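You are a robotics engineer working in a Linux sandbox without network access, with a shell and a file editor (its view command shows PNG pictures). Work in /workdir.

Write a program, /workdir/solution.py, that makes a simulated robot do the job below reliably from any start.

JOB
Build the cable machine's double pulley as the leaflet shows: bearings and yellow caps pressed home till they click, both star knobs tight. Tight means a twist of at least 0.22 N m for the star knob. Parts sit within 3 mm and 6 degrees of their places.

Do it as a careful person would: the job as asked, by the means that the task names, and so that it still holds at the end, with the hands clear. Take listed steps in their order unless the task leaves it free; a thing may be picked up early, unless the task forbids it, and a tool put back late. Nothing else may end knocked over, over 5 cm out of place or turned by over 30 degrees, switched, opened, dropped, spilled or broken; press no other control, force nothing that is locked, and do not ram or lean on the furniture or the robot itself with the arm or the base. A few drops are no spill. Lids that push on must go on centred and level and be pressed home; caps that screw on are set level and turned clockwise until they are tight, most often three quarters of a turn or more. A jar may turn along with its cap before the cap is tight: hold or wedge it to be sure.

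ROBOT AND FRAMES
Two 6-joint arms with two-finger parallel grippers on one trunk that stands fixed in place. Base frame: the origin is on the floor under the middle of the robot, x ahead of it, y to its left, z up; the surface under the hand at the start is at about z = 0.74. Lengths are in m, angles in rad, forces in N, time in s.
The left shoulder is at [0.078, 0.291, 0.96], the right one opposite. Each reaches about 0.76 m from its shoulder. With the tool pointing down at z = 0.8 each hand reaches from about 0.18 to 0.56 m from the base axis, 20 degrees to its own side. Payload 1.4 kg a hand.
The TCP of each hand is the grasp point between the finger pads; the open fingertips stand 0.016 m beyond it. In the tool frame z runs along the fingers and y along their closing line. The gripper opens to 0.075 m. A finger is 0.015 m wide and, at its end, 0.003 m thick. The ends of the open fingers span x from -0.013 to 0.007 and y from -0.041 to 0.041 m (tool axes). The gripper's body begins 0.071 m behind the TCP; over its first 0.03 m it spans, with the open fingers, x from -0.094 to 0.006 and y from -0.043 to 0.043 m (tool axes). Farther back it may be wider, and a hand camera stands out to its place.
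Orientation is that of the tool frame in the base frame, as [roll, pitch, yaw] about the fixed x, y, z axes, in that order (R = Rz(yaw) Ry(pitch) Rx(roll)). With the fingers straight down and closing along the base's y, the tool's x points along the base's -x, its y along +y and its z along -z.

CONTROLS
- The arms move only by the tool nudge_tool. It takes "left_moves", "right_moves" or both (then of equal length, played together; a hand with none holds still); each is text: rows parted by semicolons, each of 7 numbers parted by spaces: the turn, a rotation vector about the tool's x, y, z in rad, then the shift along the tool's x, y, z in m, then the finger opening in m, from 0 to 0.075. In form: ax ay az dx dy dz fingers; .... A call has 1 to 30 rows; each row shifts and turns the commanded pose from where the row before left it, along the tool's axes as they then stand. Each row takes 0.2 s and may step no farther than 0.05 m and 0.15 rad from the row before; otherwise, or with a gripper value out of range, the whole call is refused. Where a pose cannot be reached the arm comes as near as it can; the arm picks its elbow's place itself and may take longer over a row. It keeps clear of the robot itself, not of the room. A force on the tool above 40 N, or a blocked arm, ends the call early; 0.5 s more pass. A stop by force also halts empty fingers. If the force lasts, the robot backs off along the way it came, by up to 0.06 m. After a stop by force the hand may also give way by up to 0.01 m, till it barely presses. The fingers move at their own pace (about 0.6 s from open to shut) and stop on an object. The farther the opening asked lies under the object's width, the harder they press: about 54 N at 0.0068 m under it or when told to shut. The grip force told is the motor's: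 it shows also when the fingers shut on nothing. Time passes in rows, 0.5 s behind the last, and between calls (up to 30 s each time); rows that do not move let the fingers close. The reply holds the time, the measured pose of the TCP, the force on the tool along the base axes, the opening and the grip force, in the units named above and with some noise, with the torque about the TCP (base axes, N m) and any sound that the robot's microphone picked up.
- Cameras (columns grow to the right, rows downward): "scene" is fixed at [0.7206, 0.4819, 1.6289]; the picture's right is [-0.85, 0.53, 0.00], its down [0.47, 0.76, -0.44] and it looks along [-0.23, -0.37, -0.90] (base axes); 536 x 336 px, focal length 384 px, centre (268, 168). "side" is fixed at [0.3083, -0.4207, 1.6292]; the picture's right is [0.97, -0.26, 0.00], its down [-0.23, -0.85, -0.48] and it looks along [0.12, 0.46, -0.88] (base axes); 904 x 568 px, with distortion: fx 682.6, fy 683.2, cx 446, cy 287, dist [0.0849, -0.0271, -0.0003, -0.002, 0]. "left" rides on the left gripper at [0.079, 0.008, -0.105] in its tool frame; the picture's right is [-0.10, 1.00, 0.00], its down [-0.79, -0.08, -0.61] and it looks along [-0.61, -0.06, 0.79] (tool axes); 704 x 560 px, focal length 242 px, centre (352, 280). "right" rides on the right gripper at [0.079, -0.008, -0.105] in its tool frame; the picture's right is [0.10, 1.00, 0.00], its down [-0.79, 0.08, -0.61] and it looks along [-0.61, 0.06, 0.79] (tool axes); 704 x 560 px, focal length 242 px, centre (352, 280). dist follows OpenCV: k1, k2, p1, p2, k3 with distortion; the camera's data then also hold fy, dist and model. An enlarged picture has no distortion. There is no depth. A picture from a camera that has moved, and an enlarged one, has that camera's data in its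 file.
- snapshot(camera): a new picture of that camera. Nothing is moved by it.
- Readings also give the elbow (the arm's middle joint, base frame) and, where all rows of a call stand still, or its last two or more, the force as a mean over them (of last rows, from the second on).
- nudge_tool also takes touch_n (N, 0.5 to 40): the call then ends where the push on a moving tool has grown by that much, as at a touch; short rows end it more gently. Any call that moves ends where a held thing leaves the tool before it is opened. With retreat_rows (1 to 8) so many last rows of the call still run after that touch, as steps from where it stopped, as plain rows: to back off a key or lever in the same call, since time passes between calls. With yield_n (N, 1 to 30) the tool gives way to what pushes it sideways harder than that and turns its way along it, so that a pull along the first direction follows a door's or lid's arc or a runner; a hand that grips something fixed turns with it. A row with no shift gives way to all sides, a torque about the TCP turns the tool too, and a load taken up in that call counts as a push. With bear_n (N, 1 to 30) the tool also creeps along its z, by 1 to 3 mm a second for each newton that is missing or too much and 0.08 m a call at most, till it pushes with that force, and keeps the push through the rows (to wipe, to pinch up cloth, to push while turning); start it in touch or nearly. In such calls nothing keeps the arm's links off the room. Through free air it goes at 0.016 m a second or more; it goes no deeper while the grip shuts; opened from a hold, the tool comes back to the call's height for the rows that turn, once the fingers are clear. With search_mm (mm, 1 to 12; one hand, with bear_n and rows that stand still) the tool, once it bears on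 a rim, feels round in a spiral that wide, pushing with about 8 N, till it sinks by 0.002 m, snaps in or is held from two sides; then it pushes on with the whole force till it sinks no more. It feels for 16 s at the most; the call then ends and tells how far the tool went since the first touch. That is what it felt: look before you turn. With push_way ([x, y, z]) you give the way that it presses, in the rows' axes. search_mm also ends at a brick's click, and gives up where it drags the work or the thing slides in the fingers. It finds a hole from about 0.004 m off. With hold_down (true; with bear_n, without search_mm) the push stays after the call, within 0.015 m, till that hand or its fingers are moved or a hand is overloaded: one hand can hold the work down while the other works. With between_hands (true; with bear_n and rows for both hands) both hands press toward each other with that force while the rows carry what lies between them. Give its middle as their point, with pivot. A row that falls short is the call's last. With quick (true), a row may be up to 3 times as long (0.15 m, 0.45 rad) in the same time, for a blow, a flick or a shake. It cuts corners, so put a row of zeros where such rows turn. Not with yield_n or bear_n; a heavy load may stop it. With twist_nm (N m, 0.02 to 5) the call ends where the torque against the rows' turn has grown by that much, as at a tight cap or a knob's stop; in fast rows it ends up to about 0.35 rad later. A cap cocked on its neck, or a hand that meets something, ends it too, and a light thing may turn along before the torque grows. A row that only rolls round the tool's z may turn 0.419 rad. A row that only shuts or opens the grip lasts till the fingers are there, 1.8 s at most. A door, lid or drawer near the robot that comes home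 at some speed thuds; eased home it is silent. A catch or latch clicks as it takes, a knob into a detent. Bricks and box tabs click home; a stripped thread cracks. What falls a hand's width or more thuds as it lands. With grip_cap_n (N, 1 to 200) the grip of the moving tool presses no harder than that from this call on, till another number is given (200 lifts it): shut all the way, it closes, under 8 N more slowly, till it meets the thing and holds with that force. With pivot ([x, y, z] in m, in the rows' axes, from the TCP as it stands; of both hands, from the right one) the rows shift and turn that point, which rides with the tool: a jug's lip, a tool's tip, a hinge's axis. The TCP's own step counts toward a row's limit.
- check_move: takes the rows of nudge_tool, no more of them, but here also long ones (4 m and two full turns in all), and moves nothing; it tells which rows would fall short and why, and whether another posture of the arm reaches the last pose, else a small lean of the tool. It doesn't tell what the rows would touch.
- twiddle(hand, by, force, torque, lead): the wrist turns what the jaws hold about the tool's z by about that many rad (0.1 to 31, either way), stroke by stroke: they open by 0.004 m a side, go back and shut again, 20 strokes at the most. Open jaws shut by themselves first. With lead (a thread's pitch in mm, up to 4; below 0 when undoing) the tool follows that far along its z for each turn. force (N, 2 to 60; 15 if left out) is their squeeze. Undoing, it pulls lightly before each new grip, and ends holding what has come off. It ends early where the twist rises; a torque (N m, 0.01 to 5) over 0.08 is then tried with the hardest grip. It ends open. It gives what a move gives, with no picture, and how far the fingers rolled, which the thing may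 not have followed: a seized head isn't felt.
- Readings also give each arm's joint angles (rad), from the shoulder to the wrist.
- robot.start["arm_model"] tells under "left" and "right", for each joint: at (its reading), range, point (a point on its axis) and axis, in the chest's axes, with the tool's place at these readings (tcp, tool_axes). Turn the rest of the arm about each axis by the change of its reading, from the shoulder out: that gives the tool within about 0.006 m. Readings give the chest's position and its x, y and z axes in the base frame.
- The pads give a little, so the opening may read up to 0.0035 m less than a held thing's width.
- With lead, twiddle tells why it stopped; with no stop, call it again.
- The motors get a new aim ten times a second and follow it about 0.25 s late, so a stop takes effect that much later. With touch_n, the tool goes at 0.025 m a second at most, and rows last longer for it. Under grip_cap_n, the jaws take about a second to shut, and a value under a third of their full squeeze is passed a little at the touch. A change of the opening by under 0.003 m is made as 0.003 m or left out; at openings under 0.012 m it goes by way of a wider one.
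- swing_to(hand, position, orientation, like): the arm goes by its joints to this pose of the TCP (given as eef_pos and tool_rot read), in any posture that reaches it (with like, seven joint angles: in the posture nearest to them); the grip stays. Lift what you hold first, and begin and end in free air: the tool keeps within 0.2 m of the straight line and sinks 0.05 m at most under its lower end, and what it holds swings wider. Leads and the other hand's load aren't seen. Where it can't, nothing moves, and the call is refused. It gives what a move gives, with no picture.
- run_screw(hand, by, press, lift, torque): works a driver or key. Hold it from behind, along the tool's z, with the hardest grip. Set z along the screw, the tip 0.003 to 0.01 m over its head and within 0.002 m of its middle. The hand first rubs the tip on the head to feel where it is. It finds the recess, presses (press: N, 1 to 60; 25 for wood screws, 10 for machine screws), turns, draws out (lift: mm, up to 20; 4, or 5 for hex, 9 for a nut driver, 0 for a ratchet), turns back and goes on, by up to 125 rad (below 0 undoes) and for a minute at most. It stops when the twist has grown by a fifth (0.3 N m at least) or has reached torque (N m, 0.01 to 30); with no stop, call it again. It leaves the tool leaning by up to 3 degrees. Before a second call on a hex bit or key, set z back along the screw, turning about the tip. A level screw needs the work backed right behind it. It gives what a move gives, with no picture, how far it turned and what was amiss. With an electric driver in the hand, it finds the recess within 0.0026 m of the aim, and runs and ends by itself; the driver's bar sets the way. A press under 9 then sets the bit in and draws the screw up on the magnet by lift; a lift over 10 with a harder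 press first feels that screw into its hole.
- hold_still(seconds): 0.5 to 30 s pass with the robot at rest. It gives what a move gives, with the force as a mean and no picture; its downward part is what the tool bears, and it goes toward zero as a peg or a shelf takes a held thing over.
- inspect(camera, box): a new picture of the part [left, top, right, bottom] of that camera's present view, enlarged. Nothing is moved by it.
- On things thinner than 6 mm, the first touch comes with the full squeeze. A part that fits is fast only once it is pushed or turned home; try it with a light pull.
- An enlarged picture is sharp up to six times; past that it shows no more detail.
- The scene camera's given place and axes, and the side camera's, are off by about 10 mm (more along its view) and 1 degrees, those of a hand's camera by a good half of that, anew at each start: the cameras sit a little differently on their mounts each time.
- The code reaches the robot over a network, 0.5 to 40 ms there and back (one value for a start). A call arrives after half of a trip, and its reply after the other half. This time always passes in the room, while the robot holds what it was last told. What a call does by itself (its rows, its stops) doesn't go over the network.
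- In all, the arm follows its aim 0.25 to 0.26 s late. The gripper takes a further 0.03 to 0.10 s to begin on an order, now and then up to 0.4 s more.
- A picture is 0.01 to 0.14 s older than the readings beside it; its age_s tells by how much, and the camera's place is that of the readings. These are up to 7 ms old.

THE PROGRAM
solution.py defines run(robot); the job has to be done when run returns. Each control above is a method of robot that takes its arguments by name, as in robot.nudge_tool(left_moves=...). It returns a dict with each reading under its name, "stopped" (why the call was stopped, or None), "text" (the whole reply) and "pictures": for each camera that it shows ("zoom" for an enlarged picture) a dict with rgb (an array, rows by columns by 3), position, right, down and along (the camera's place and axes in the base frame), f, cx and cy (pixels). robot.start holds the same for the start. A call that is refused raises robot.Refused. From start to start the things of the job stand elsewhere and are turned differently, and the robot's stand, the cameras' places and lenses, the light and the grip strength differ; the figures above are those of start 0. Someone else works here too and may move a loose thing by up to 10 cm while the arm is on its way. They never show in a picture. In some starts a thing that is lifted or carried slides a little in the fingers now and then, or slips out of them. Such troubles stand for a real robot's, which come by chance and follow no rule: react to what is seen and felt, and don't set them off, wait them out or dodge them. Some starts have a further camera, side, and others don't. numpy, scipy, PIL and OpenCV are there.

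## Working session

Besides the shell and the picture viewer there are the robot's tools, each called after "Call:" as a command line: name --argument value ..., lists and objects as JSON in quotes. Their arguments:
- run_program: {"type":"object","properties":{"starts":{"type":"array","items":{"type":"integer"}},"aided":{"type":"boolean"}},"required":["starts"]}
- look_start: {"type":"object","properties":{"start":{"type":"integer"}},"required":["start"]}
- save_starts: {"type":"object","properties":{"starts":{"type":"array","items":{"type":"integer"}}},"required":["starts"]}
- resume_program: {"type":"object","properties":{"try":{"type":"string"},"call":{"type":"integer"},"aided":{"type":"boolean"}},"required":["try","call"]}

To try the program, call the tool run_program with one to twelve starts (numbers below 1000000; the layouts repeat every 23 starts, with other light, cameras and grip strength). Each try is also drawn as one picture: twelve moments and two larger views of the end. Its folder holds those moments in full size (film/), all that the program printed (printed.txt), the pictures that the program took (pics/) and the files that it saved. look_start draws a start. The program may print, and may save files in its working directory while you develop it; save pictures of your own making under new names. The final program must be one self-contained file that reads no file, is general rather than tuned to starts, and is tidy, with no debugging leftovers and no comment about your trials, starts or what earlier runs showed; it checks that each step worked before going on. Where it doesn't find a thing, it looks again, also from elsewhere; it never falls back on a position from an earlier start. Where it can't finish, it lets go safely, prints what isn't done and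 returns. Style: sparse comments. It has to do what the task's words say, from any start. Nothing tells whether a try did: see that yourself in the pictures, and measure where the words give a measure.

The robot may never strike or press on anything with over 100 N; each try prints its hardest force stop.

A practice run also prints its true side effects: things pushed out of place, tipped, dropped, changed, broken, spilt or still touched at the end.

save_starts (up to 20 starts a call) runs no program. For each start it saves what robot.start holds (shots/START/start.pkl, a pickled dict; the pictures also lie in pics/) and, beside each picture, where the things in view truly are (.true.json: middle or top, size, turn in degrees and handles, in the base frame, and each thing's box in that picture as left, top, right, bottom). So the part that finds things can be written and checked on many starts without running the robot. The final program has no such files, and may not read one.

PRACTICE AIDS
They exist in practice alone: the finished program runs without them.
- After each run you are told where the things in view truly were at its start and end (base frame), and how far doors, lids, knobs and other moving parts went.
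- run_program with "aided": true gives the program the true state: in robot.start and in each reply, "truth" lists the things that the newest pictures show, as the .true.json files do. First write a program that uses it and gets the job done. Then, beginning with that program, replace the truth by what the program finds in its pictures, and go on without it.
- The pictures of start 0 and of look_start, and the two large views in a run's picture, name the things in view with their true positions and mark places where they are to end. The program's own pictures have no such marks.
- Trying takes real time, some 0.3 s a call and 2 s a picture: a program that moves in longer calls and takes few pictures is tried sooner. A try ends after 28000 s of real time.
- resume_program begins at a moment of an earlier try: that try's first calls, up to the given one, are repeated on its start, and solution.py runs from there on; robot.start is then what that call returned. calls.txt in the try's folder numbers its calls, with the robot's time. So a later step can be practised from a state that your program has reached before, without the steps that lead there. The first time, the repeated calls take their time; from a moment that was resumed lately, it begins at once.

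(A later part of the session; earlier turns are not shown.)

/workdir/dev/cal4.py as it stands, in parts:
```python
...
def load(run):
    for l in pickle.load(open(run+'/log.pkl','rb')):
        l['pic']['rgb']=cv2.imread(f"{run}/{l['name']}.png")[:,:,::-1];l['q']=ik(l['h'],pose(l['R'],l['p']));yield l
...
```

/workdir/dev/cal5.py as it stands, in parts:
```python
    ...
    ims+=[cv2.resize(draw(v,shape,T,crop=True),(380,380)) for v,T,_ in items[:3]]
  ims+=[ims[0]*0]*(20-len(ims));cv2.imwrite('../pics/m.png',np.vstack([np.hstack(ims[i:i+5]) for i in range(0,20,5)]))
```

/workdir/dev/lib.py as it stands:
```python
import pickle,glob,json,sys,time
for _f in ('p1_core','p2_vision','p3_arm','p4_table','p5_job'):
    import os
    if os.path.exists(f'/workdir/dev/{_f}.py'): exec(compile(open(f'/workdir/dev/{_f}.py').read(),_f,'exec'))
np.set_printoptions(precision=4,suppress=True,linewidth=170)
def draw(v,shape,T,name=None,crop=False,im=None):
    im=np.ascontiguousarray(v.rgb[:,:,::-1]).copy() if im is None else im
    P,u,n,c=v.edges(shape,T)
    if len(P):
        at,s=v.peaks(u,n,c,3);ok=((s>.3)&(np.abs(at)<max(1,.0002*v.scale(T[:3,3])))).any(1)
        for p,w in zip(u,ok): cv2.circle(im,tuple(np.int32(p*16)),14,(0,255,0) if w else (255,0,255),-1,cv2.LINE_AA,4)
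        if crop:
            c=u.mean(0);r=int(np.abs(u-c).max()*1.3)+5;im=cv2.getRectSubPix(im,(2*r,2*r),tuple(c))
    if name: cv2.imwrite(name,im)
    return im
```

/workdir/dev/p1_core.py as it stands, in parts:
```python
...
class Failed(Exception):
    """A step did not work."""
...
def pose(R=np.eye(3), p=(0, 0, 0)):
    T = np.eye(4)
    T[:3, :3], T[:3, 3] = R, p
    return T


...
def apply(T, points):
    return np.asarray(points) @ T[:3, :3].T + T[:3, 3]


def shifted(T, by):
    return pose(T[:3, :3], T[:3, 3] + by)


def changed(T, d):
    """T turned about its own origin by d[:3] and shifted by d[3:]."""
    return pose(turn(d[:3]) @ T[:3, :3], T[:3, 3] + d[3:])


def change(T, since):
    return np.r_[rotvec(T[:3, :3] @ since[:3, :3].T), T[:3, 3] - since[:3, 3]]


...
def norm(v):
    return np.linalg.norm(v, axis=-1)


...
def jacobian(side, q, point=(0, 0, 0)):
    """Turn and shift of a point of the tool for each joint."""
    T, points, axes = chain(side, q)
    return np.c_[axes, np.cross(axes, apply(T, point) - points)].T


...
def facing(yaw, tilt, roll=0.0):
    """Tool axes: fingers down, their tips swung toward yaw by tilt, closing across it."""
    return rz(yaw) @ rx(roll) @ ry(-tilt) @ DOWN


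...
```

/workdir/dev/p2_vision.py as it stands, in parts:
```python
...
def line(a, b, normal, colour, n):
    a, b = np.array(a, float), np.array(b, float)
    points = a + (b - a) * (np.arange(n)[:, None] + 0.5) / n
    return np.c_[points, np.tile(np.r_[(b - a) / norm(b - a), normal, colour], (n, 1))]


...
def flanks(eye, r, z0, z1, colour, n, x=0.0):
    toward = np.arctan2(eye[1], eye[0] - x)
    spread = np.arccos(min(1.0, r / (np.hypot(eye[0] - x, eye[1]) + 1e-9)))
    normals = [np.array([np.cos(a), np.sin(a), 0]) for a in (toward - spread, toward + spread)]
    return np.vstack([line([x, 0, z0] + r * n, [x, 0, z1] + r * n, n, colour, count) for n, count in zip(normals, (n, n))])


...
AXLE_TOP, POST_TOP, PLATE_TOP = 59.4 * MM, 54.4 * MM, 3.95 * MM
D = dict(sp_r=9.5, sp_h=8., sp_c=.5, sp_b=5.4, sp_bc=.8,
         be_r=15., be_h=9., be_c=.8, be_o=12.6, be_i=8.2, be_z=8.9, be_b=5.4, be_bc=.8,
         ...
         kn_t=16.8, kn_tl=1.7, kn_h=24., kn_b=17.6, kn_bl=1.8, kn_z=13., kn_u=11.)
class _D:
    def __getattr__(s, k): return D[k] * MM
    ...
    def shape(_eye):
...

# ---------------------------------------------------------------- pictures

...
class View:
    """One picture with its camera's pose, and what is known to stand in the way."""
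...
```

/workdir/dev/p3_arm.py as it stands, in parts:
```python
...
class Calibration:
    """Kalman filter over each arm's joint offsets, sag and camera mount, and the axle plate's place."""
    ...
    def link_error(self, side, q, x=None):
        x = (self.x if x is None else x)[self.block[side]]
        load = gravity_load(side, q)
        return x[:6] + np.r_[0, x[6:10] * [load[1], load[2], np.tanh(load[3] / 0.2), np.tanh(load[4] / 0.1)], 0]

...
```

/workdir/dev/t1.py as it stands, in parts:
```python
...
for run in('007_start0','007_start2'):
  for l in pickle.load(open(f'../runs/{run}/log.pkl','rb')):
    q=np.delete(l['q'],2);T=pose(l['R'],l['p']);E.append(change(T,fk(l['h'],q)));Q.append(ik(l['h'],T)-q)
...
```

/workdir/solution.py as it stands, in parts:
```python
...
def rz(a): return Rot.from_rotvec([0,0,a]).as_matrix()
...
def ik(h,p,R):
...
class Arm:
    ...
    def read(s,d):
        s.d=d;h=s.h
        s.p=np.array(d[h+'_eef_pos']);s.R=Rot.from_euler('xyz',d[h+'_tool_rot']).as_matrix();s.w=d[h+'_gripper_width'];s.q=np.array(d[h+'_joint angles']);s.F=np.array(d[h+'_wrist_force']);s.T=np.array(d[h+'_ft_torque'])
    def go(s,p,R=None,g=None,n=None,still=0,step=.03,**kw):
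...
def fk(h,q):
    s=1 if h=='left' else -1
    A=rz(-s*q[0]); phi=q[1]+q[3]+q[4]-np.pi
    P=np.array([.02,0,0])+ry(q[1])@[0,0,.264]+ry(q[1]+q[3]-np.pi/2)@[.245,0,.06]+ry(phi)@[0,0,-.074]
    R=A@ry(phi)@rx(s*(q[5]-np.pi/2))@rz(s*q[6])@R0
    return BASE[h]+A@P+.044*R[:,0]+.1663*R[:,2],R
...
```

View /workdir/pics/m.png

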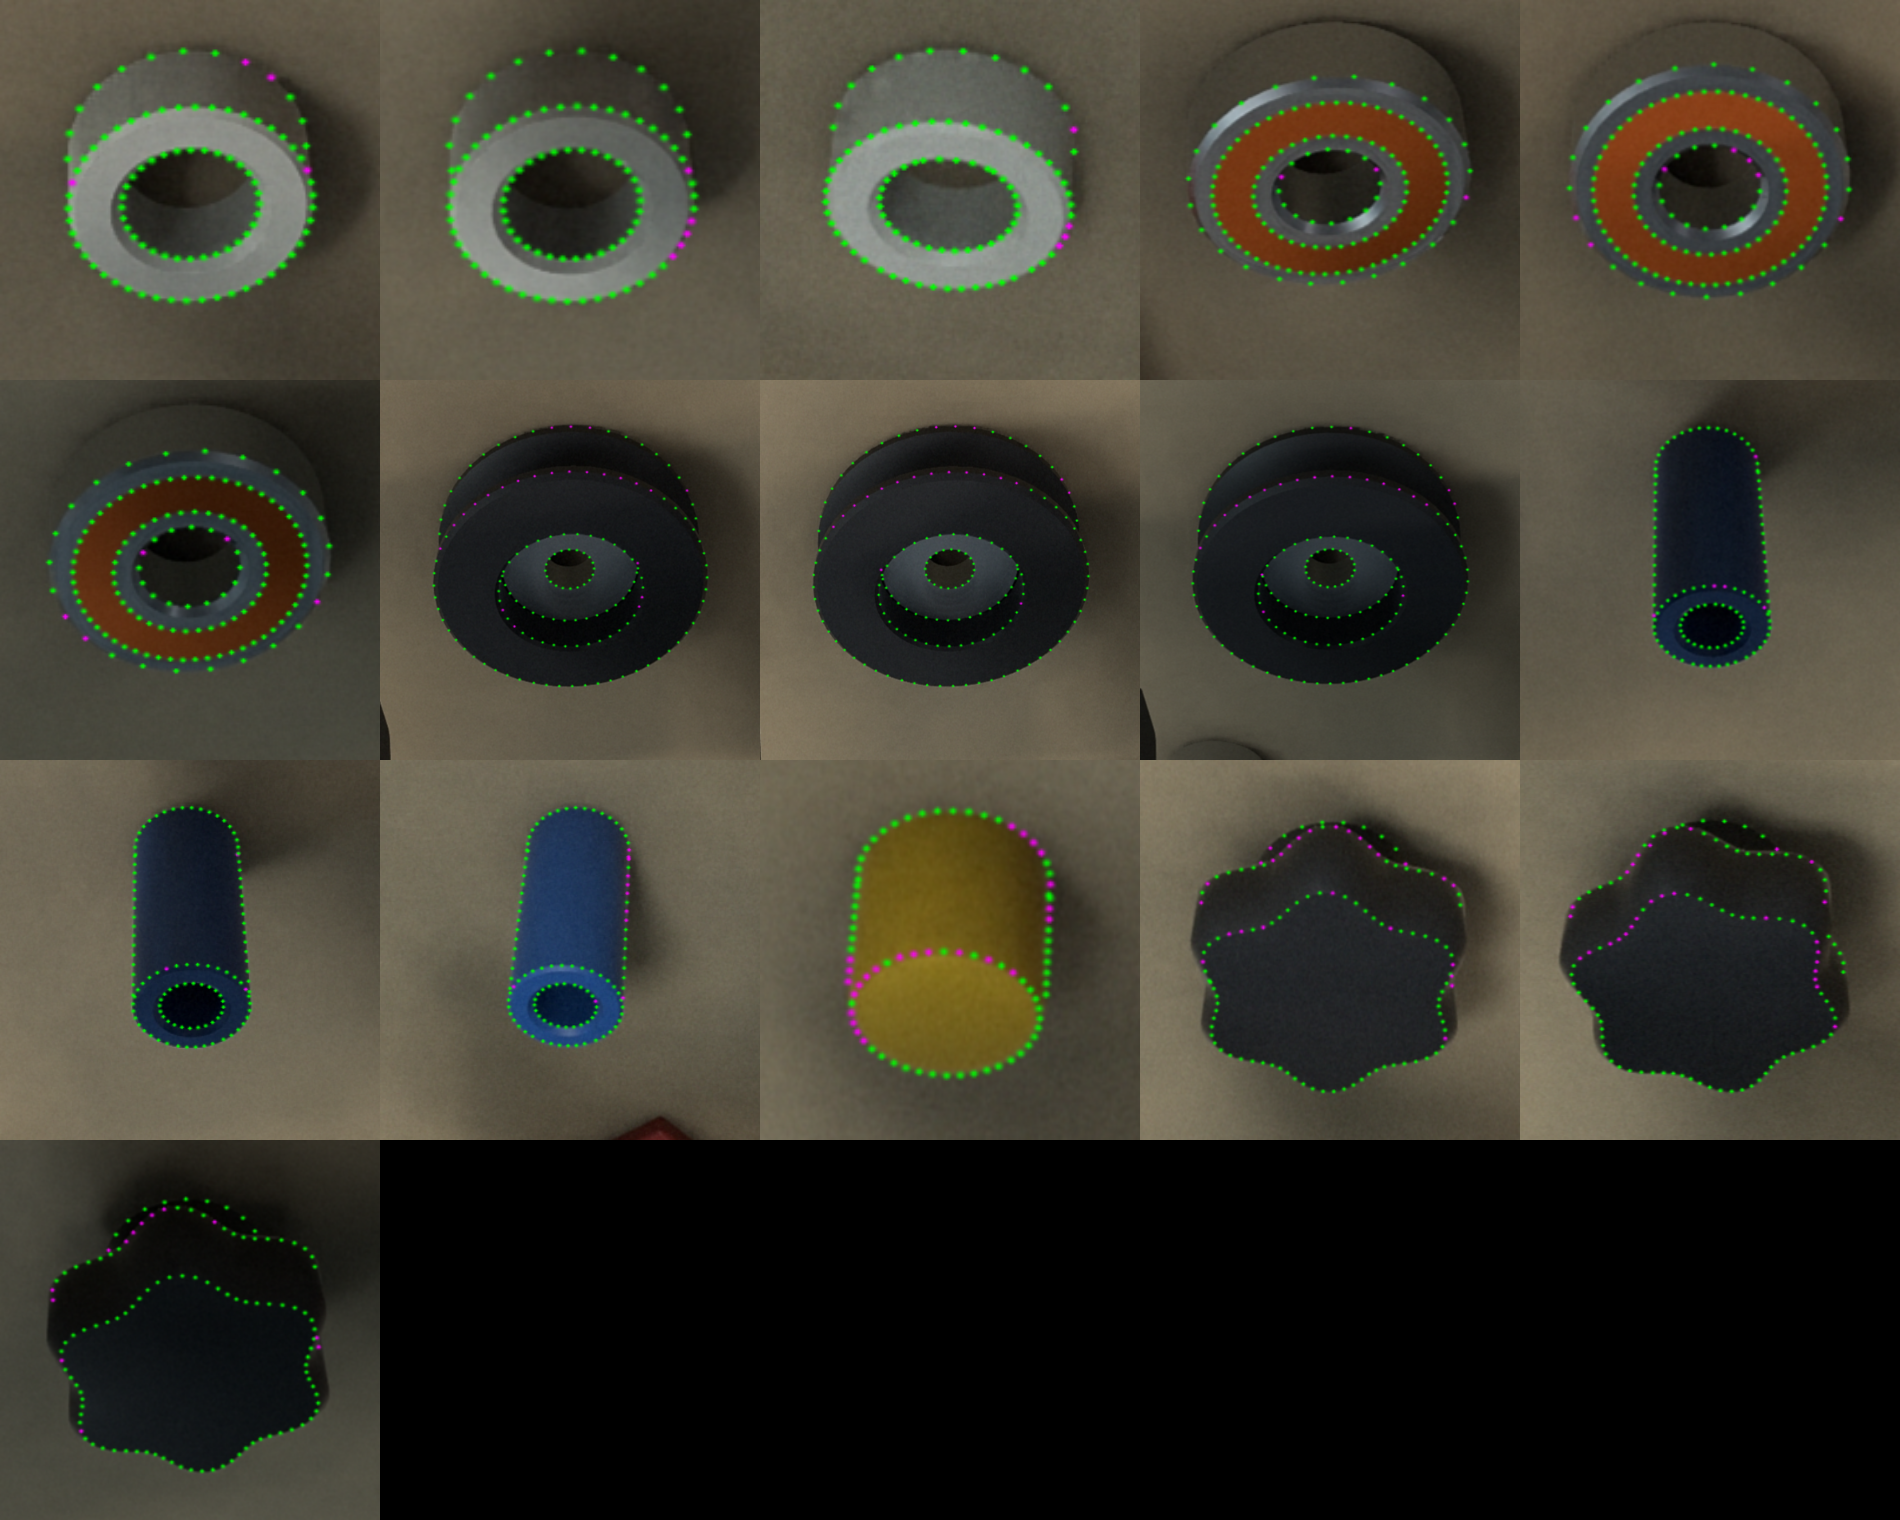

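```bash
cd /workdir/dev; python3 - <<'E'
import re
s=open('p2_vision.py').read()
a=s.index('D = dict(');b=s.index('class _D')
s=s[:a]+'''D = dict(sp_r=9.5, sp_h=8., sp_c=.72, sp_b=5.34, sp_bc=1.,
         be_r=15., be_h=9., be_c=.9, be_o=12.5, be_i=8.16, be_z=8.96, be_b=5.42, be_bc=1.,
         sh_r=29., sh_h=18., sh_c=1.1, sh_p=15.39, sh_pc=.87, sh_f=8.87, sh_b=5.38, sh_z=.86,
         sl_r=8., sl_h=35., sl_c=.89, sl_b=4.36, sl_bc=1.06,
         ca_r=7.1, ca_h=13.5, ca_c=.18, ca_r0=7.45,
         kn_t=16.8, kn_tl=1.61, kn_h=24., kn_b=18.06, kn_bl=1.78, kn_z=12.64, kn_u=11.42)
'''+s[b:]
s=s.replace("for n, count in zip(normals, (n, n))])","for out in normals])").replace("line([x, 0, z0] + r * n, [x, 0, z1] + r * n, n, colour, count)","line([x, 0, z0] + r * out, [x, 0, z1] + r * out, out, colour, n)")
open('p2_vision.py','w').write(s)
E
cat >> p3_arm.py <<'E'


# ---------------------------------------------------------------- arms

STIFFNESS = np.array([30.0, 30.0, 30.0, 6.0, 6.0, 6.0])
FRICTION_BAND = np.array([8, 25, 17, 21, 18, 14]) * 1e-3
OPEN = 0.075


class Stopped(Failed):
    """A move ended early."""


class Arm:
    """One arm, driven by its joints so that their friction can be allowed for."""

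    def __init__(self, robot, side, calibration):
        self.robot, self.side, self.calibration = robot, side, calibration
        self.band = {1: FRICTION_BAND.copy(), -1: FRICTION_BAND.copy()}
        self.read(robot.start)
        self.aim, self.opening = self.q.copy(), OPEN

    def read(self, reply):
        q = np.delete(np.array(reply[self.side + '_joint angles'], float), 2)
        told = pose(Rotation.from_euler('xyz', reply[self.side + '_tool_rot']).as_matrix(), reply[self.side + '_eef_pos'])
        weight = 1 / np.array([7e-4] * 3 + [1e-4] * 3)
        J = jacobian(self.side, q) * weight[:, None]
        self.q = q + np.linalg.solve(J.T @ J + np.eye(6) / 6e-4 ** 2, J.T @ (weight * change(told, fk(self.side, q))))
        self.width = reply[self.side + '_gripper_width']
        self.grip = reply[self.side + '_grasp_force']
        self.wrench = np.r_[reply[self.side + '_ft_torque'], reply[self.side + '_wrist_force']]
        self.text = reply['text']

    def tool(self, q=None):
        return self.calibration.tool(self.side, self.q if q is None else q)

    def solve(self, T, margin=0.0):
        """Joint readings that truly put the tool at T, or None."""
        true = ik(self.side, T)
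        if true is None:
            return None
        q = true - self.calibration.link_error(self.side, true)
        return q if (q > Q_LOW + margin).all() and (q < Q_HIGH - margin).all() else None

    def need(self, T):
        q = self.solve(T)
        if q is None:
            raise Failed(f'the {self.side} arm does not reach')
        return q

    def rest(self, q):
        """The aim in the middle of the friction band around q."""
        return q + (self.band[1] - self.band[-1]) / 2

    def lead(self, way):
        return np.where(way > 0, self.band[1], self.band[-1]) * way + (1 - np.abs(way)) * self.rest(0)

    def swing(self, T):
        self.aim = ik(self.side, T)
        self.read(self.robot.swing_to(hand=self.side, position=T[:3, 3].tolist(),
                                      orientation=Rotation.from_matrix(T[:3, :3]).as_euler('xyz').tolist()))

    def play(self, aims, openings=None):
        """Sends joint aims, one a row."""
        rows, before = [], fk(self.side, self.aim)
        for i, aim in enumerate(aims):
            aim = np.clip(aim, Q_LOW - 0.055, Q_HIGH + 0.055)
            T = fk(self.side, aim)
            d = change(T, before)
            parts = int(max(1, np.ceil(norm(d[:3]) / 0.145), np.ceil(norm(d[3:]) / 0.048)))
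            opening = self.opening if openings is None else openings[i]
            for _ in range(parts):
                R = before[:3, :3].T
                rows.append((np.r_[R @ d[:3] / parts, R @ d[3:] / parts, np.clip(opening, 0, OPEN)], aim))
                before = changed(before, d / parts)
        for i in range(0, len(rows), 30):
            batch = rows[i:i + 30]
            moves = '; '.join(' '.join(f'{v:.7f}' for v in row) for row, _ in batch)
            reply = self.robot.nudge_tool(**{self.side + '_moves': moves})
            self.read(reply)
            self.aim, self.opening = batch[-1][1], batch[-1][0][6]
            if reply['stopped']:
                self.aim = self.q + jacobian(self.side, self.q).T @ self.wrench / STIFFNESS
                raise Stopped(reply['stopped'])

    def follow(self, path, opening=None, free=True):
        """Runs along a list of joint readings, leading each joint by its friction."""
        path = np.array(path)
        steps = np.diff(np.vstack([self.q, path]), axis=0)
        ways = np.clip(steps / 0.0015, -1, 1)
        aims = [q + self.lead(way) for q, way in zip(path, ways)]
        aims += [aims[-1]] * 2 + [self.rest(path[-1])]
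        self.play(aims, None if opening is None else [opening] * len(aims))
        if free:
            steady = (np.abs(steps[-2:].sum(0)) > 0.012) & (np.abs(ways[-1]) == 1)
            for j in np.flatnonzero(steady):
                way = int(ways[-1, j])
                short = np.clip(way * (path[-1, j] - self.q[j]), -0.01, 0.01)
                self.band[way][j] = np.clip(self.band[way][j] + 0.4 * short, 0.3 * FRICTION_BAND[j], 2 * FRICTION_BAND[j])

    def straight(self, T, step=0.012, since=None):
        """Joint readings along the straight line to T."""
        since = self.tool() if since is None else since
        d = change(T, since)
        n = int(max(1, np.ceil(norm(d[3:]) / step), np.ceil(norm(d[:3]) / (8 * step))))
        return [self.need(changed(since, d * k / n)) for k in range(1, n + 1)]

    def pulse(self, dq, extra=0.0):
        """Shifts joints by less than they slip: a short kick past the friction, then back to its middle."""
        kick = self.q + self.lead(np.sign(dq)) + 1.8 * dq + np.sign(dq) * extra
        self.play([kick, kick, self.rest(self.q + dq)])

    def trim(self, T, point=TIP, sideways=0.5 * MM, upright=0.8 * MM):
        """Brings a point of the tool to where it is with the tool at T."""
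        goal, q = apply(T, point), self.need(T)
        extra = np.zeros(6)
        for attempt in range(12):
            miss = goal - apply(self.tool(), point)
            dq = q - self.q
            J = jacobian(self.side, self.q, point)[3:]
            coarse = np.abs(dq) > np.array([5, 6, 7, 14, 14, 10]) * 1e-3
            if coarse.any() and attempt < 3:
                dq[np.abs(dq) < 0.003] = 0
            elif norm(miss[:2]) < sideways and abs(miss[2]) < upright:
                break
            else:
                joints, axes = ([1, 3, 4], 3) if abs(miss[2]) > upright else ([3, 4], 2)
                dq = np.zeros(6)
                dq[joints] = np.linalg.solve(J[:axes, joints], miss[:axes])
                dq[np.abs(dq) * norm(J.T) < 0.5 * sideways] = 0
            before = self.q
            self.pulse(dq, extra)
            moved = (self.q - before) * np.sign(dq)
            extra = np.where(dq == 0, extra, extra + np.clip(np.abs(dq) - moved, -0.004, 0.003))
            extra = np.clip(extra, -0.01, 0.02)
        return norm(goal - apply(self.tool(), point))

    def set_opening(self, opening, rows=2):
        self.play([self.aim] * rows, [opening] * rows)

    def look(self, at=None, zoom=1.0):
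        """A picture from the hand camera, enlarged round a point."""
        camera = self.calibration.camera(self.side, self.q)
        if zoom <= 1:
            picture = self.robot.snapshot(camera=self.side)['pictures'][self.side]
        else:
            lens = self.robot.start['pictures'][self.side]
            size = np.array(lens['rgb'].shape[1::-1])
            X = apply(inv(camera), at)
            half = np.round(size / 2 / zoom)
            middle = np.round(np.clip([lens['cx'], lens['cy']] + lens['f'] * X[:2] / max(X[2], 0.01), half, size - half))
            box = [int(v) for v in (*(middle - half), *(middle + half))]
            picture = self.robot.inspect(camera=self.side, box=box)['pictures']['zoom']
        view = View(picture, camera)
        view.hand = self.tool(), self.width
        return view
E
cat > hooks.py <<'E'


# ================= development hooks
import pickle, time
np.set_printoptions(precision=4, suppress=True, linewidth=170)
LOG = []; PICS = []
def f1(v, k=1e3): return '[' + ' '.join('%.1f' % x for x in np.ravel(v) * k) + ']'
_play = Arm.play
def _logged(self, aims, openings=None):
    q0, a0 = self.q.copy(), self.aim.copy()
    try: _play(self, aims, openings)
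    finally:
        LOG.append(dict(side=self.side, q0=q0, a0=a0, aims=np.array(aims), q=self.q.copy(), w=self.width, g=self.opening, wrench=self.wrench, band={k: v.copy() for k, v in self.band.items()}, by=sys._getframe(1).f_code.co_name))
        extra = [l for l in self.text.split('\n') if any(k in l.lower() for k in ('sound', 'click', 'thud', 'crack', 'stop'))]
        if extra: print('   !', len(LOG), ' | '.join(extra)[:300])
import sys
Arm.play = _logged
_look = Arm.look
def _looked(self, *a, **k):
    v = _look(self, *a, **k); v.no = len(PICS)
    PICS.append(dict(side=self.side, q=self.q.copy(), w=self.width, f=v.f, centre=v.centre, T=v.T, hand=v.hand, fits=[], call=len(LOG), by=sys._getframe(1).f_code.co_name))
    cv2.imwrite('v%03d.png' % v.no, v.rgb[:, :, ::-1])
    return v
Arm.look = _looked
_fit = View.fit
def _fitted(self, shape, T, sigma, reaches, prior=None):
    m = _fit(self, shape, T, sigma, reaches, prior)
    if hasattr(self, 'no'): PICS[self.no]['fits'].append(dict(shape=shape.__name__, T0=T, T=m.T, quality=m.quality, count=m.count, sigma=sigma, reaches=reaches, screens=list(self.screens), info=m.information))
    return m
View.fit = _fitted
def dump(): pickle.dump(dict(LOG=LOG, PICS=PICS), open('log.pkl', 'wb'))
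E
cat > mk.sh <<'E'
#!/bin/bash
# mk.sh [experiment files]: builds solution.py
cd /workdir/dev; cat $(ls p[1-9]_*.py) "$@" > ../solution.py; python3 -m py_compile ../solution.py && wc -l ../solution.py
E
chmod +x mk.sh
cat > e1.py <<'E'
def run(robot):
  try:
    cal=Calibration();A={h:Arm(robot,h,cal) for h in SIGN}
    for h,a in A.items():
        az=SIGN[h]*.9;a.swing(pose(facing(az,.2),SHOULDER[h]+rz(az)@[.3,0,.04]))
    rng=np.random.default_rng(1)
    for h,a in A.items():
        az=-SIGN[h]*.4;a.follow(a.straight(pose(facing(az,.3),SHOULDER[h]+rz(az)@[.36,0,-.05]),.03))
        for k in range(22):
            az=-SIGN[h]*rng.uniform(0,.8);T=pose(facing(az+rng.uniform(-.5,.5),rng.uniform(.2,.4)),SHOULDER[h]+rz(az)@[rng.uniform(.33,.48),0,-.06])
            path=a.straight(T,.03);T2=shifted(T,[0,0,-.025]);a.follow(path+a.straight(T2,.012,T))
            e=a.need(T2)-a.q;m=apply(T2,TIP)-apply(a.tool(),TIP);n=len(LOG);r=a.trim(T2,TIP,.0004)
            T3=shifted(T2,[0,0,-.01]);a.follow(a.straight(T3,.005));m3=apply(T3,TIP)-apply(a.tool(),TIP)
            if k%2: print(h,k,f1(e),f1(m),len(LOG)-n-1,'%.2f'%(r*1e3),f1(m3))
        print(f1(a.band[1]),f1(a.band[-1]))
        az=SIGN[h]*.9;a.follow(a.straight(pose(facing(az,.2),SHOULDER[h]+rz(az)@[.3,0,.04]),.03))
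    print(a.text)
  finally: dump()
E
./mk.sh hooks.py e1.py
```

```text
703 ../solution.py
```

Call:
run_program --starts '[0,1]' --aided true

```text
start 0: the program ran to its end; ended at 517 s after 358 calls; force stops 0; side effects: none; picture: runs/008_start0/film.png
truly, at the start (base frame, m): axle plate middle [0.417, 0.072, 0.77], turned 5.0 degrees; axle spacer middle [0.66, 0.389, 0.744], turned 80.0 degrees; axle spacer middle [0.537, 0.415, 0.744], turned -82.0 degrees; cable sheave middle [0.378, 0.289, 0.749], turned 163.0 degrees; axle spacer middle [0.385, 0.161, 0.744], turned 104.0 degrees; axle spacer middle [0.57, 0.069, 0.744], turned 14.0 degrees; cable sheave middle [0.51, 0.176, 0.749], turned 15.0 degrees; guard sleeve middle [0.303, -0.021, 0.757], turned 18.0 degrees; guard sleeve middle [0.469, -0.016, 0.757], turned -133.0 degrees; guard sleeve middle [0.537, -0.251, 0.757], turned -175.0 degrees; cover plate middle [0.655, 0.116, 0.756], turned -94.0 degrees; ball bearing middle [0.623, 0.253, 0.744], turned -138.0 degrees; star knob middle [0.571, -0.136, 0.752], turned 52.0 degrees; ball bearing middle [0.565, 0.328, 0.744], turned 137.0 degrees; star knob middle [0.406, -0.257, 0.752], turned 115.0 degrees; post cap middle [0.614, -0.258, 0.747], turned -130.0 degrees
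truly, at the end (base frame, m): axle plate middle [0.417, 0.072, 0.77], turned 5.0 degrees; axle spacer middle [0.66, 0.389, 0.744], turned 80.0 degrees; axle spacer middle [0.537, 0.415, 0.744], turned -82.0 degrees; cable sheave middle [0.378, 0.289, 0.749], turned 163.0 degrees; axle spacer middle [0.385, 0.161, 0.744], turned 104.0 degrees; axle spacer middle [0.57, 0.069, 0.744], turned 14.0 degrees; cable sheave middle [0.51, 0.176, 0.749], turned 15.0 degrees; guard sleeve middle [0.303, -0.021, 0.757], turned 18.0 degrees; guard sleeve middle [0.469, -0.016, 0.757], turned -133.0 degrees; guard sleeve middle [0.537, -0.251, 0.757], turned -175.0 degrees; cover plate middle [0.655, 0.116, 0.756], turned -94.0 degrees; ball bearing middle [0.623, 0.253, 0.744], turned -138.0 degrees; star knob middle [0.571, -0.136, 0.752], turned 52.0 degrees; ball bearing middle [0.565, 0.328, 0.744], turned 137.0 degrees; star knob middle [0.406, -0.257, 0.752], turned 115.0 degrees; post cap middle [0.614, -0.258, 0.747], turned -130.0 degrees
 -2.1 -0.8 16.1 12.3] [1.9 3.0 0.1] 9 0.38 [1.3 -0.9 0.7]
left 5 [-1.2 6.6 -6.1 4.1 -8.2 -10.9] [-0.1 -0.4 -1.4] 3 0.47 [-1.4 0.9 -3.0]
left 7 [0.6 -0.8 -2.7 0.1 8.1 14.8] [1.4 0.4 1.0] 6 0.79 [-0.0 0.4 1.2]
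left 9 [-3.0 -1.7 2.7 -3.6 -15.6 -14.9] [0.1 -1.1 -0.0] 7 0.23 [-1.1 0.2 0.1]
left 11 [1.8 8.5 -6.9 5.5 -14.3 -10.5] [-1.8 -2.2 -1.9] 4 0.76 [-0.6 -0.5 -0.8]
left 13 [5.4 -3.0 -4.9 4.4 -10.2 -3.4] [0.4 -3.6 2.1] 4 0.27 [-0.4 -0.4 0.9]
left 15 [1.9 4.6 -2.0 0.2 -17.0 -11.9] [-0.3 -3.4 -1.3] 4 0.78 [-0.1 -0.3 -0.7]
left 17 [-1.6 6.6 -6.3 3.5 14.5 11.7] [2.3 1.7 -1.0] 8 0.09 [1.0 -0.7 2.2]
left 19 [-1.8 -0.6 4.1 -3.4 15.9 14.1] [1.6 2.7 -0.6] 5 0.80 [-1.1 0.1 -2.7]
left 21 [0.1 0.8 -2.8 3.1 -16.0 -11.6] [-1.2 -2.2 0.5] 3 0.29 [-0.3 0.3 0.3]
[8.7 22.2 14.2 21.0 19.0 14.0] [8.0 25.0 19.4 24.2 20.9 14.9]
right 1 [3.3 1.9 -4.1 -1.0 6.4 12.9] [1.5 1.2 0.4] 7 0.35 [0.0 0.3 -0.7]
right 3 [-1.5 4.9 -6.2 2.5 8.7 9.8] [1.7 -1.0 -0.3] 7 0.47 [0.8 0.8 0.7]
right 5 [1.6 -2.4 1.4 1.4 2.6 10.5] [-0.7 0.1 0.4] 2 0.38 [0.2 -0.0 0.7]
right 7 [2.7 1.9 -0.2 -2.1 13.3 12.1] [0.7 -0.6 -0.6] 4 0.67 [-0.8 0.8 -1.1]
right 9 [-6.1 4.2 -4.8 2.3 6.9 10.1] [1.7 -2.5 -0.3] 12 0.77 [-0.8 0.6 0.4]
right 11 [-1.6 3.1 0.3 -1.0 -4.0 -10.0] [0.4 -0.3 -1.3] 6 0.76 [0.7 0.1 -1.8]
right 13 [-2.8 -1.9 0.3 -2.1 6.1 9.3] [0.8 -1.6 0.6] 10 0.50 [-0.1 -0.7 0.8]
right 15 [2.5 0.1 -1.5 -1.0 11.4 11.1] [1.1 -0.1 0.5] 5 0.44 [0.3 1.1 1.4]
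right 17 [-3.1 3.1 3.2 -4.4 6.8 10.0] [0.3 -2.1 -2.1] 9 0.81 [-1.4 -0.1 -3.0]
right 19 [3.9 -0.1 3.8 -5.5 13.5 10.1] [0.4 0.1 -0.8] 9 0.63 [0.2 0.5 -0.7]
right 21 [0.9 -0.3 1.6 -1.0 11.8 10.0] [0.5 -1.2 -0.2] 2 0.28 [-0.4 0.3 -1.1]
[8.4 25.1 12.4 21.0 18.0 14.0] [8.0 25.0 21.0 26.0 18.0 14.7]
time: 516.8
left_eef_pos: [0.2489, 0.5373, 1.0017]
left_tool_rot: [-3.137, 0.22, -2.245]
left_wrist_force: [-1.1, -1.3, -1.7]
left_ft_torque: [0.04, -0.06, 0.03]
left_gripper_width: 0.075
left_grasp_force: 0.1
left_joint angles: [-0.901, 0.086, 0.0, 1.634, 1.203, 1.566, -0.005]
left_elbow: [0.0869, 0.3331, 1.223]
right_eef_pos: [0.2459, -0.5373, 1.0]
right_tool_rot: [-3.138, 0.208, 2.244]
right_wrist_force: [0.2, 0.2, -0.4]
right_ft_torque: [-0.01, 0.03, 0.03]
right_gripper_width: 0.075
right_grasp_force: 0.1
right_joint angles: [-0.904, 0.091, 0.0, 1.637, 1.208, 1.573, -0.007]
right_elbow: [0.0868, -0.3339, 1.2231]
right joints allow a turn about the tool's z of: [2.094, -2.094]
chest position: [0.0001, -0.0, 0.96]
chest axes: [[1.0, 0.0, 0.0], [0.0, 1.0, 0.0], [0.0, 0.0, 1.0]]

start 1: the program ran to its end; ended at 539 s after 378 calls; force stops 0; side effects: none; picture: runs/008_start1/film.png
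truly, at the start (base frame, m): axle plate middle [0.305, 0.154, 0.77], turned 178.0 degrees; axle spacer middle [0.563, 0.169, 0.744], turned -130.0 degrees; axle spacer middle [0.496, 0.255, 0.744], turned 34.0 degrees; cable sheave middle [0.506, 0.431, 0.749], turned -72.0 degrees; axle spacer middle [0.355, 0.387, 0.744], turned 74.0 degrees; axle spacer middle [0.529, 0.318, 0.744], turned 135.0 degrees; cable sheave middle [0.509, 0.574, 0.749], turned -6.0 degrees; guard sleeve middle [0.631, -0.084, 0.757], turned -28.0 degrees; guard sleeve middle [0.544, 0.031, 0.757], turned 89.0 degrees; guard sleeve middle [0.361, -0.01, 0.757], turned -132.0 degrees; cover plate middle [0.66, 0.109, 0.756], turned -89.0 degrees; ball bearing middle [0.48, 0.099, 0.744], turned 116.0 degrees; star knob middle [0.536, -0.292, 0.752], turned -17.0 degrees; ball bearing middle [0.571, 0.236, 0.744], turned 155.0 degrees; star knob middle [0.523, -0.052, 0.752], turned -84.0 degrees; post cap middle [0.565, -0.141, 0.747], turned -1.0 degrees
truly, at the end (base frame, m): axle plate middle [0.305, 0.154, 0.77], turned 178.0 degrees; axle spacer middle [0.563, 0.169, 0.744], turned -130.0 degrees; axle spacer middle [0.496, 0.255, 0.744], turned 34.0 degrees; cable sheave middle [0.506, 0.431, 0.749], turned -72.0 degrees; axle spacer middle [0.355, 0.387, 0.744], turned 74.0 degrees; axle spacer middle [0.529, 0.318, 0.744], turned 135.0 degrees; cable sheave middle [0.509, 0.574, 0.749], turned -6.0 degrees; guard sleeve middle [0.631, -0.084, 0.757], turned -28.0 degrees; guard sleeve middle [0.544, 0.031, 0.757], turned 89.0 degrees; guard sleeve middle [0.361, -0.01, 0.757], turned -132.0 degrees; cover plate middle [0.66, 0.109, 0.756], turned -89.0 degrees; ball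 bearing middle [0.48, 0.099, 0.744], turned 116.0 degrees; star knob middle [0.536, -0.292, 0.752], turned -17.0 degrees; ball bearing middle [0.571, 0.236, 0.744], turned 155.0 degrees; star knob middle [0.523, -0.052, 0.752], turned -84.0 degrees; post cap middle [0.565, -0.141, 0.747], turned -1.0 degrees
 -11.2 8.3 7.4] [0.6 3.3 -2.4] 5 0.35 [-0.3 0.4 1.0]
left 5 [2.4 10.3 -2.2 0.8 -2.0 -8.4] [-1.0 -0.6 -4.1] 12 1.18 [-0.9 0.3 -4.4]
left 7 [-1.6 -0.7 -7.4 7.4 3.1 7.6] [1.1 0.6 2.0] 8 0.11 [-1.8 1.2 0.4]
left 9 [-2.0 -4.6 5.9 -5.7 -9.1 -10.9] [-0.2 -0.4 0.1] 4 0.84 [-0.4 0.6 1.1]
left 11 [1.6 3.9 -7.0 5.2 -9.1 -9.8] [-0.7 -1.8 0.1] 2 0.29 [-0.0 -1.0 0.2]
left 13 [2.5 -0.1 -4.5 4.2 -4.4 -0.2] [0.3 -1.7 1.1] 3 0.76 [1.5 -0.6 0.4]
left 15 [2.0 -4.1 5.8 -4.5 -13.9 -13.8] [-0.5 -2.7 0.3] 5 0.67 [-0.5 -0.8 -2.5]
left 17 [-4.9 2.1 -3.7 4.5 7.4 12.0] [1.8 2.1 0.1] 3 0.42 [-1.5 1.0 0.1]
left 19 [-4.4 13.3 -13.2 3.3 9.3 11.8] [3.5 1.6 -2.2] 12 0.88 [-0.9 0.1 -2.6]
left 21 [2.7 -1.8 -5.5 6.4 -8.3 -6.3] [-0.8 -2.1 1.9] 3 0.65 [-0.1 0.8 1.8]
[10.5 18.6 14.6 21.0 19.4 14.0] [8.0 25.0 16.8 16.8 18.0 12.3]
right 1 [1.2 0.8 1.0 -1.5 11.0 9.7] [0.6 -1.0 -0.5] 2 0.63 [-0.6 -0.4 -1.5]
right 3 [-0.8 1.9 -0.1 -3.1 14.7 13.4] [1.8 -1.7 -0.6] 2 0.64 [1.2 -0.1 -0.7]
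right 5 [-1.6 -0.4 1.2 -2.6 7.4 8.5] [1.3 -0.7 -0.1] 3 0.12 [-0.6 -0.7 2.1]
right 7 [3.3 4.4 1.3 -5.1 18.0 10.6] [0.9 -1.2 -1.8] 6 0.70 [-0.0 -0.8 -1.7]
right 9 [-1.7 -6.0 5.5 0.6 13.0 11.8] [-0.4 -2.7 0.7] 3 0.49 [-0.4 0.2 -1.4]
right 11 [-7.0 -3.8 4.0 -2.4 -10.5 -13.7] [1.3 -1.4 0.7] 6 0.25 [0.8 -0.7 -1.1]
right 13 [-3.0 -7.9 6.1 -5.3 9.1 7.8] [0.2 -2.3 1.2] 3 0.46 [-0.4 0.1 1.0]
right 15 [5.3 0.9 -2.4 -2.4 16.4 11.7] [1.6 0.4 0.6] 7 0.43 [0.8 0.1 0.7]
right 17 [-1.7 5.8 2.1 -8.8 9.7 10.1] [1.5 -1.8 -2.9] 5 0.67 [-1.3 -0.6 -0.8]
right 19 [3.4 -9.2 15.3 -6.2 18.2 6.9] [-1.2 -2.0 0.1] 12 0.82 [-0.4 -0.4 0.6]
right 21 [-6.2 -8.0 8.0 -0.8 16.9 10.4] [1.1 -5.1 1.0] 12 0.59 [0.2 -0.5 0.6]
[8.3 23.5 18.6 21.0 20.1 14.0] [8.0 25.0 16.0 29.4 20.0 13.1]
time: 539.1
left_eef_pos: [0.2469, 0.5339, 0.9998]
left_tool_rot: [3.141, 0.209, -2.245]
left_wrist_force: [-0.9, 0.0, -1.5]
left_ft_torque: [0.0, 0.01, -0.01]
left_gripper_width: 0.0751
left_grasp_force: 0.1
left_joint angles: [-0.895, 0.08, 0.0, 1.649, 1.203, 1.571, 0.002]
left_elbow: [0.086, 0.3319, 1.2229]
right_eef_pos: [0.2468, -0.5347, 0.9989]
right_tool_rot: [-3.141, 0.208, 2.238]
right_wrist_force: [-1.6, 0.5, -2.2]
right_ft_torque: [-0.04, 0.0, -0.02]
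right_gripper_width: 0.0751
right_grasp_force: 0.1
right_joint angles: [-0.899, 0.084, 0.0, 1.648, 1.203, 1.571, 0.005]
right_elbow: [0.0859, -0.3331, 1.223]
right joints allow a turn about the tool's z of: [2.094, -2.094]
chest position: [0.0002, 0.0, 0.96]
chest axes: [[1.0, 0.0, 0.0], [0.0, 1.0, 0.0], [0.0, 0.0, 1.0]]
```

```bash
cd /workdir/dev; cat plot.py; cat > an3.py <<'E'
from lib import *
from plot import *
P=[]
for run in sys.argv[1:]:
    L=pickle.load(open(f'../runs/{run}/log.pkl','rb'))['LOG']
    for j in range(6):
        S=[]
        for side in SIGN:
            l=[x for x in L if x['by']=='pulse' and x['side']==side]
            S.append(np.array([[(x['aims'][0][j]-x['q0'][j])*1e3,(x['q'][j]-x['q0'][j])*1e3] for x in l]))
        P.append(S)
ims=[]
for k,S in enumerate(P):
    im=np.full((300,320,3),255,np.uint8)
    for g in range(-60,61,10): cv2.line(im,(160+int(g*2.5),0),(160+int(g*2.5),300),(225,)*3 if g else (0,0,0))
    for g in range(-20,21,5): cv2.line(im,(0,150-g*7),(320,150-g*7),(225,)*3 if g else (0,0,0))
    for s,c in zip(S,((0,0,220),(220,0,0))):
        for x,y in s: cv2.circle(im,(int(160+x*2.5),int(150-y*7)),2,c,-1)
    cv2.putText(im,'j%d'%(k%6),(4,16),0,.6,(0,0,0));ims.append(im)
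cv2.imwrite('../pics/m.png',np.vstack([np.hstack(ims[i:i+6]) for i in range(0,len(ims),6)]))
E
sed -i '/from plot/d' an3.py; python3 an3.py 008_start0 008_start1 >/dev/null
```

```text
import cv2,numpy as np
COL=[(200,0,0),(0,150,0),(0,0,220),(0,150,200),(160,0,160),(100,100,0),(0,0,0)]
def panel(series,title='',w=300,h=240,xl=None,yl=None,line=False):
    im=np.full((h,w,3),255,np.uint8)
    X=np.concatenate([np.ravel(s[0]) for s in series]);Y=np.concatenate([np.ravel(s[1]) for s in series])
    xl=xl or (X.min(),X.max()+1e-9);yl=yl or (Y.min(),Y.max()+1e-9)
    f=lambda x,y:(int(30+(x-xl[0])/(xl[1]-xl[0])*(w-40)),int(h-18-(y-yl[0])/(yl[1]-yl[0])*(h-36)))
    def ticks(l):
        st=10**np.floor(np.log10((l[1]-l[0])/2));st*=1 if (l[1]-l[0])/st<8 else 2
        return np.arange(np.ceil(l[0]/st),np.floor(l[1]/st)+1)*st
    for t in ticks(xl): cv2.line(im,f(t,yl[0]),f(t,yl[1]),(225,)*3);cv2.putText(im,'%g'%round(t,6),(f(t,0)[0]-8,h-4),0,.32,(0,0,0))
    for t in ticks(yl): cv2.line(im,f(xl[0],t),f(xl[1],t),(225,)*3);cv2.putText(im,'%g'%round(t,6),(0,f(0,t)[1]+3),0,.32,(0,0,0))
    for i,s in enumerate(series):
        P=[f(x,y) for x,y in zip(np.ravel(s[0]),np.ravel(s[1]))]
        for q in P: cv2.circle(im,q,2,COL[i%7],-1)
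        if line: cv2.polylines(im,[np.array(P)],False,COL[i%7])
    cv2.putText(im,title,(34,12),0,.4,(0,0,0));return im
def save(ps,cols,name='m'):
    ps=list(ps)
    while len(ps)%cols: ps.append(np.full_like(ps[0],255))
    cv2.imwrite(f'/workdir/pics/{name}.png',np.vstack([np.hstack(ps[i:i+cols]) for i in range(0,len(ps),cols)]))
```

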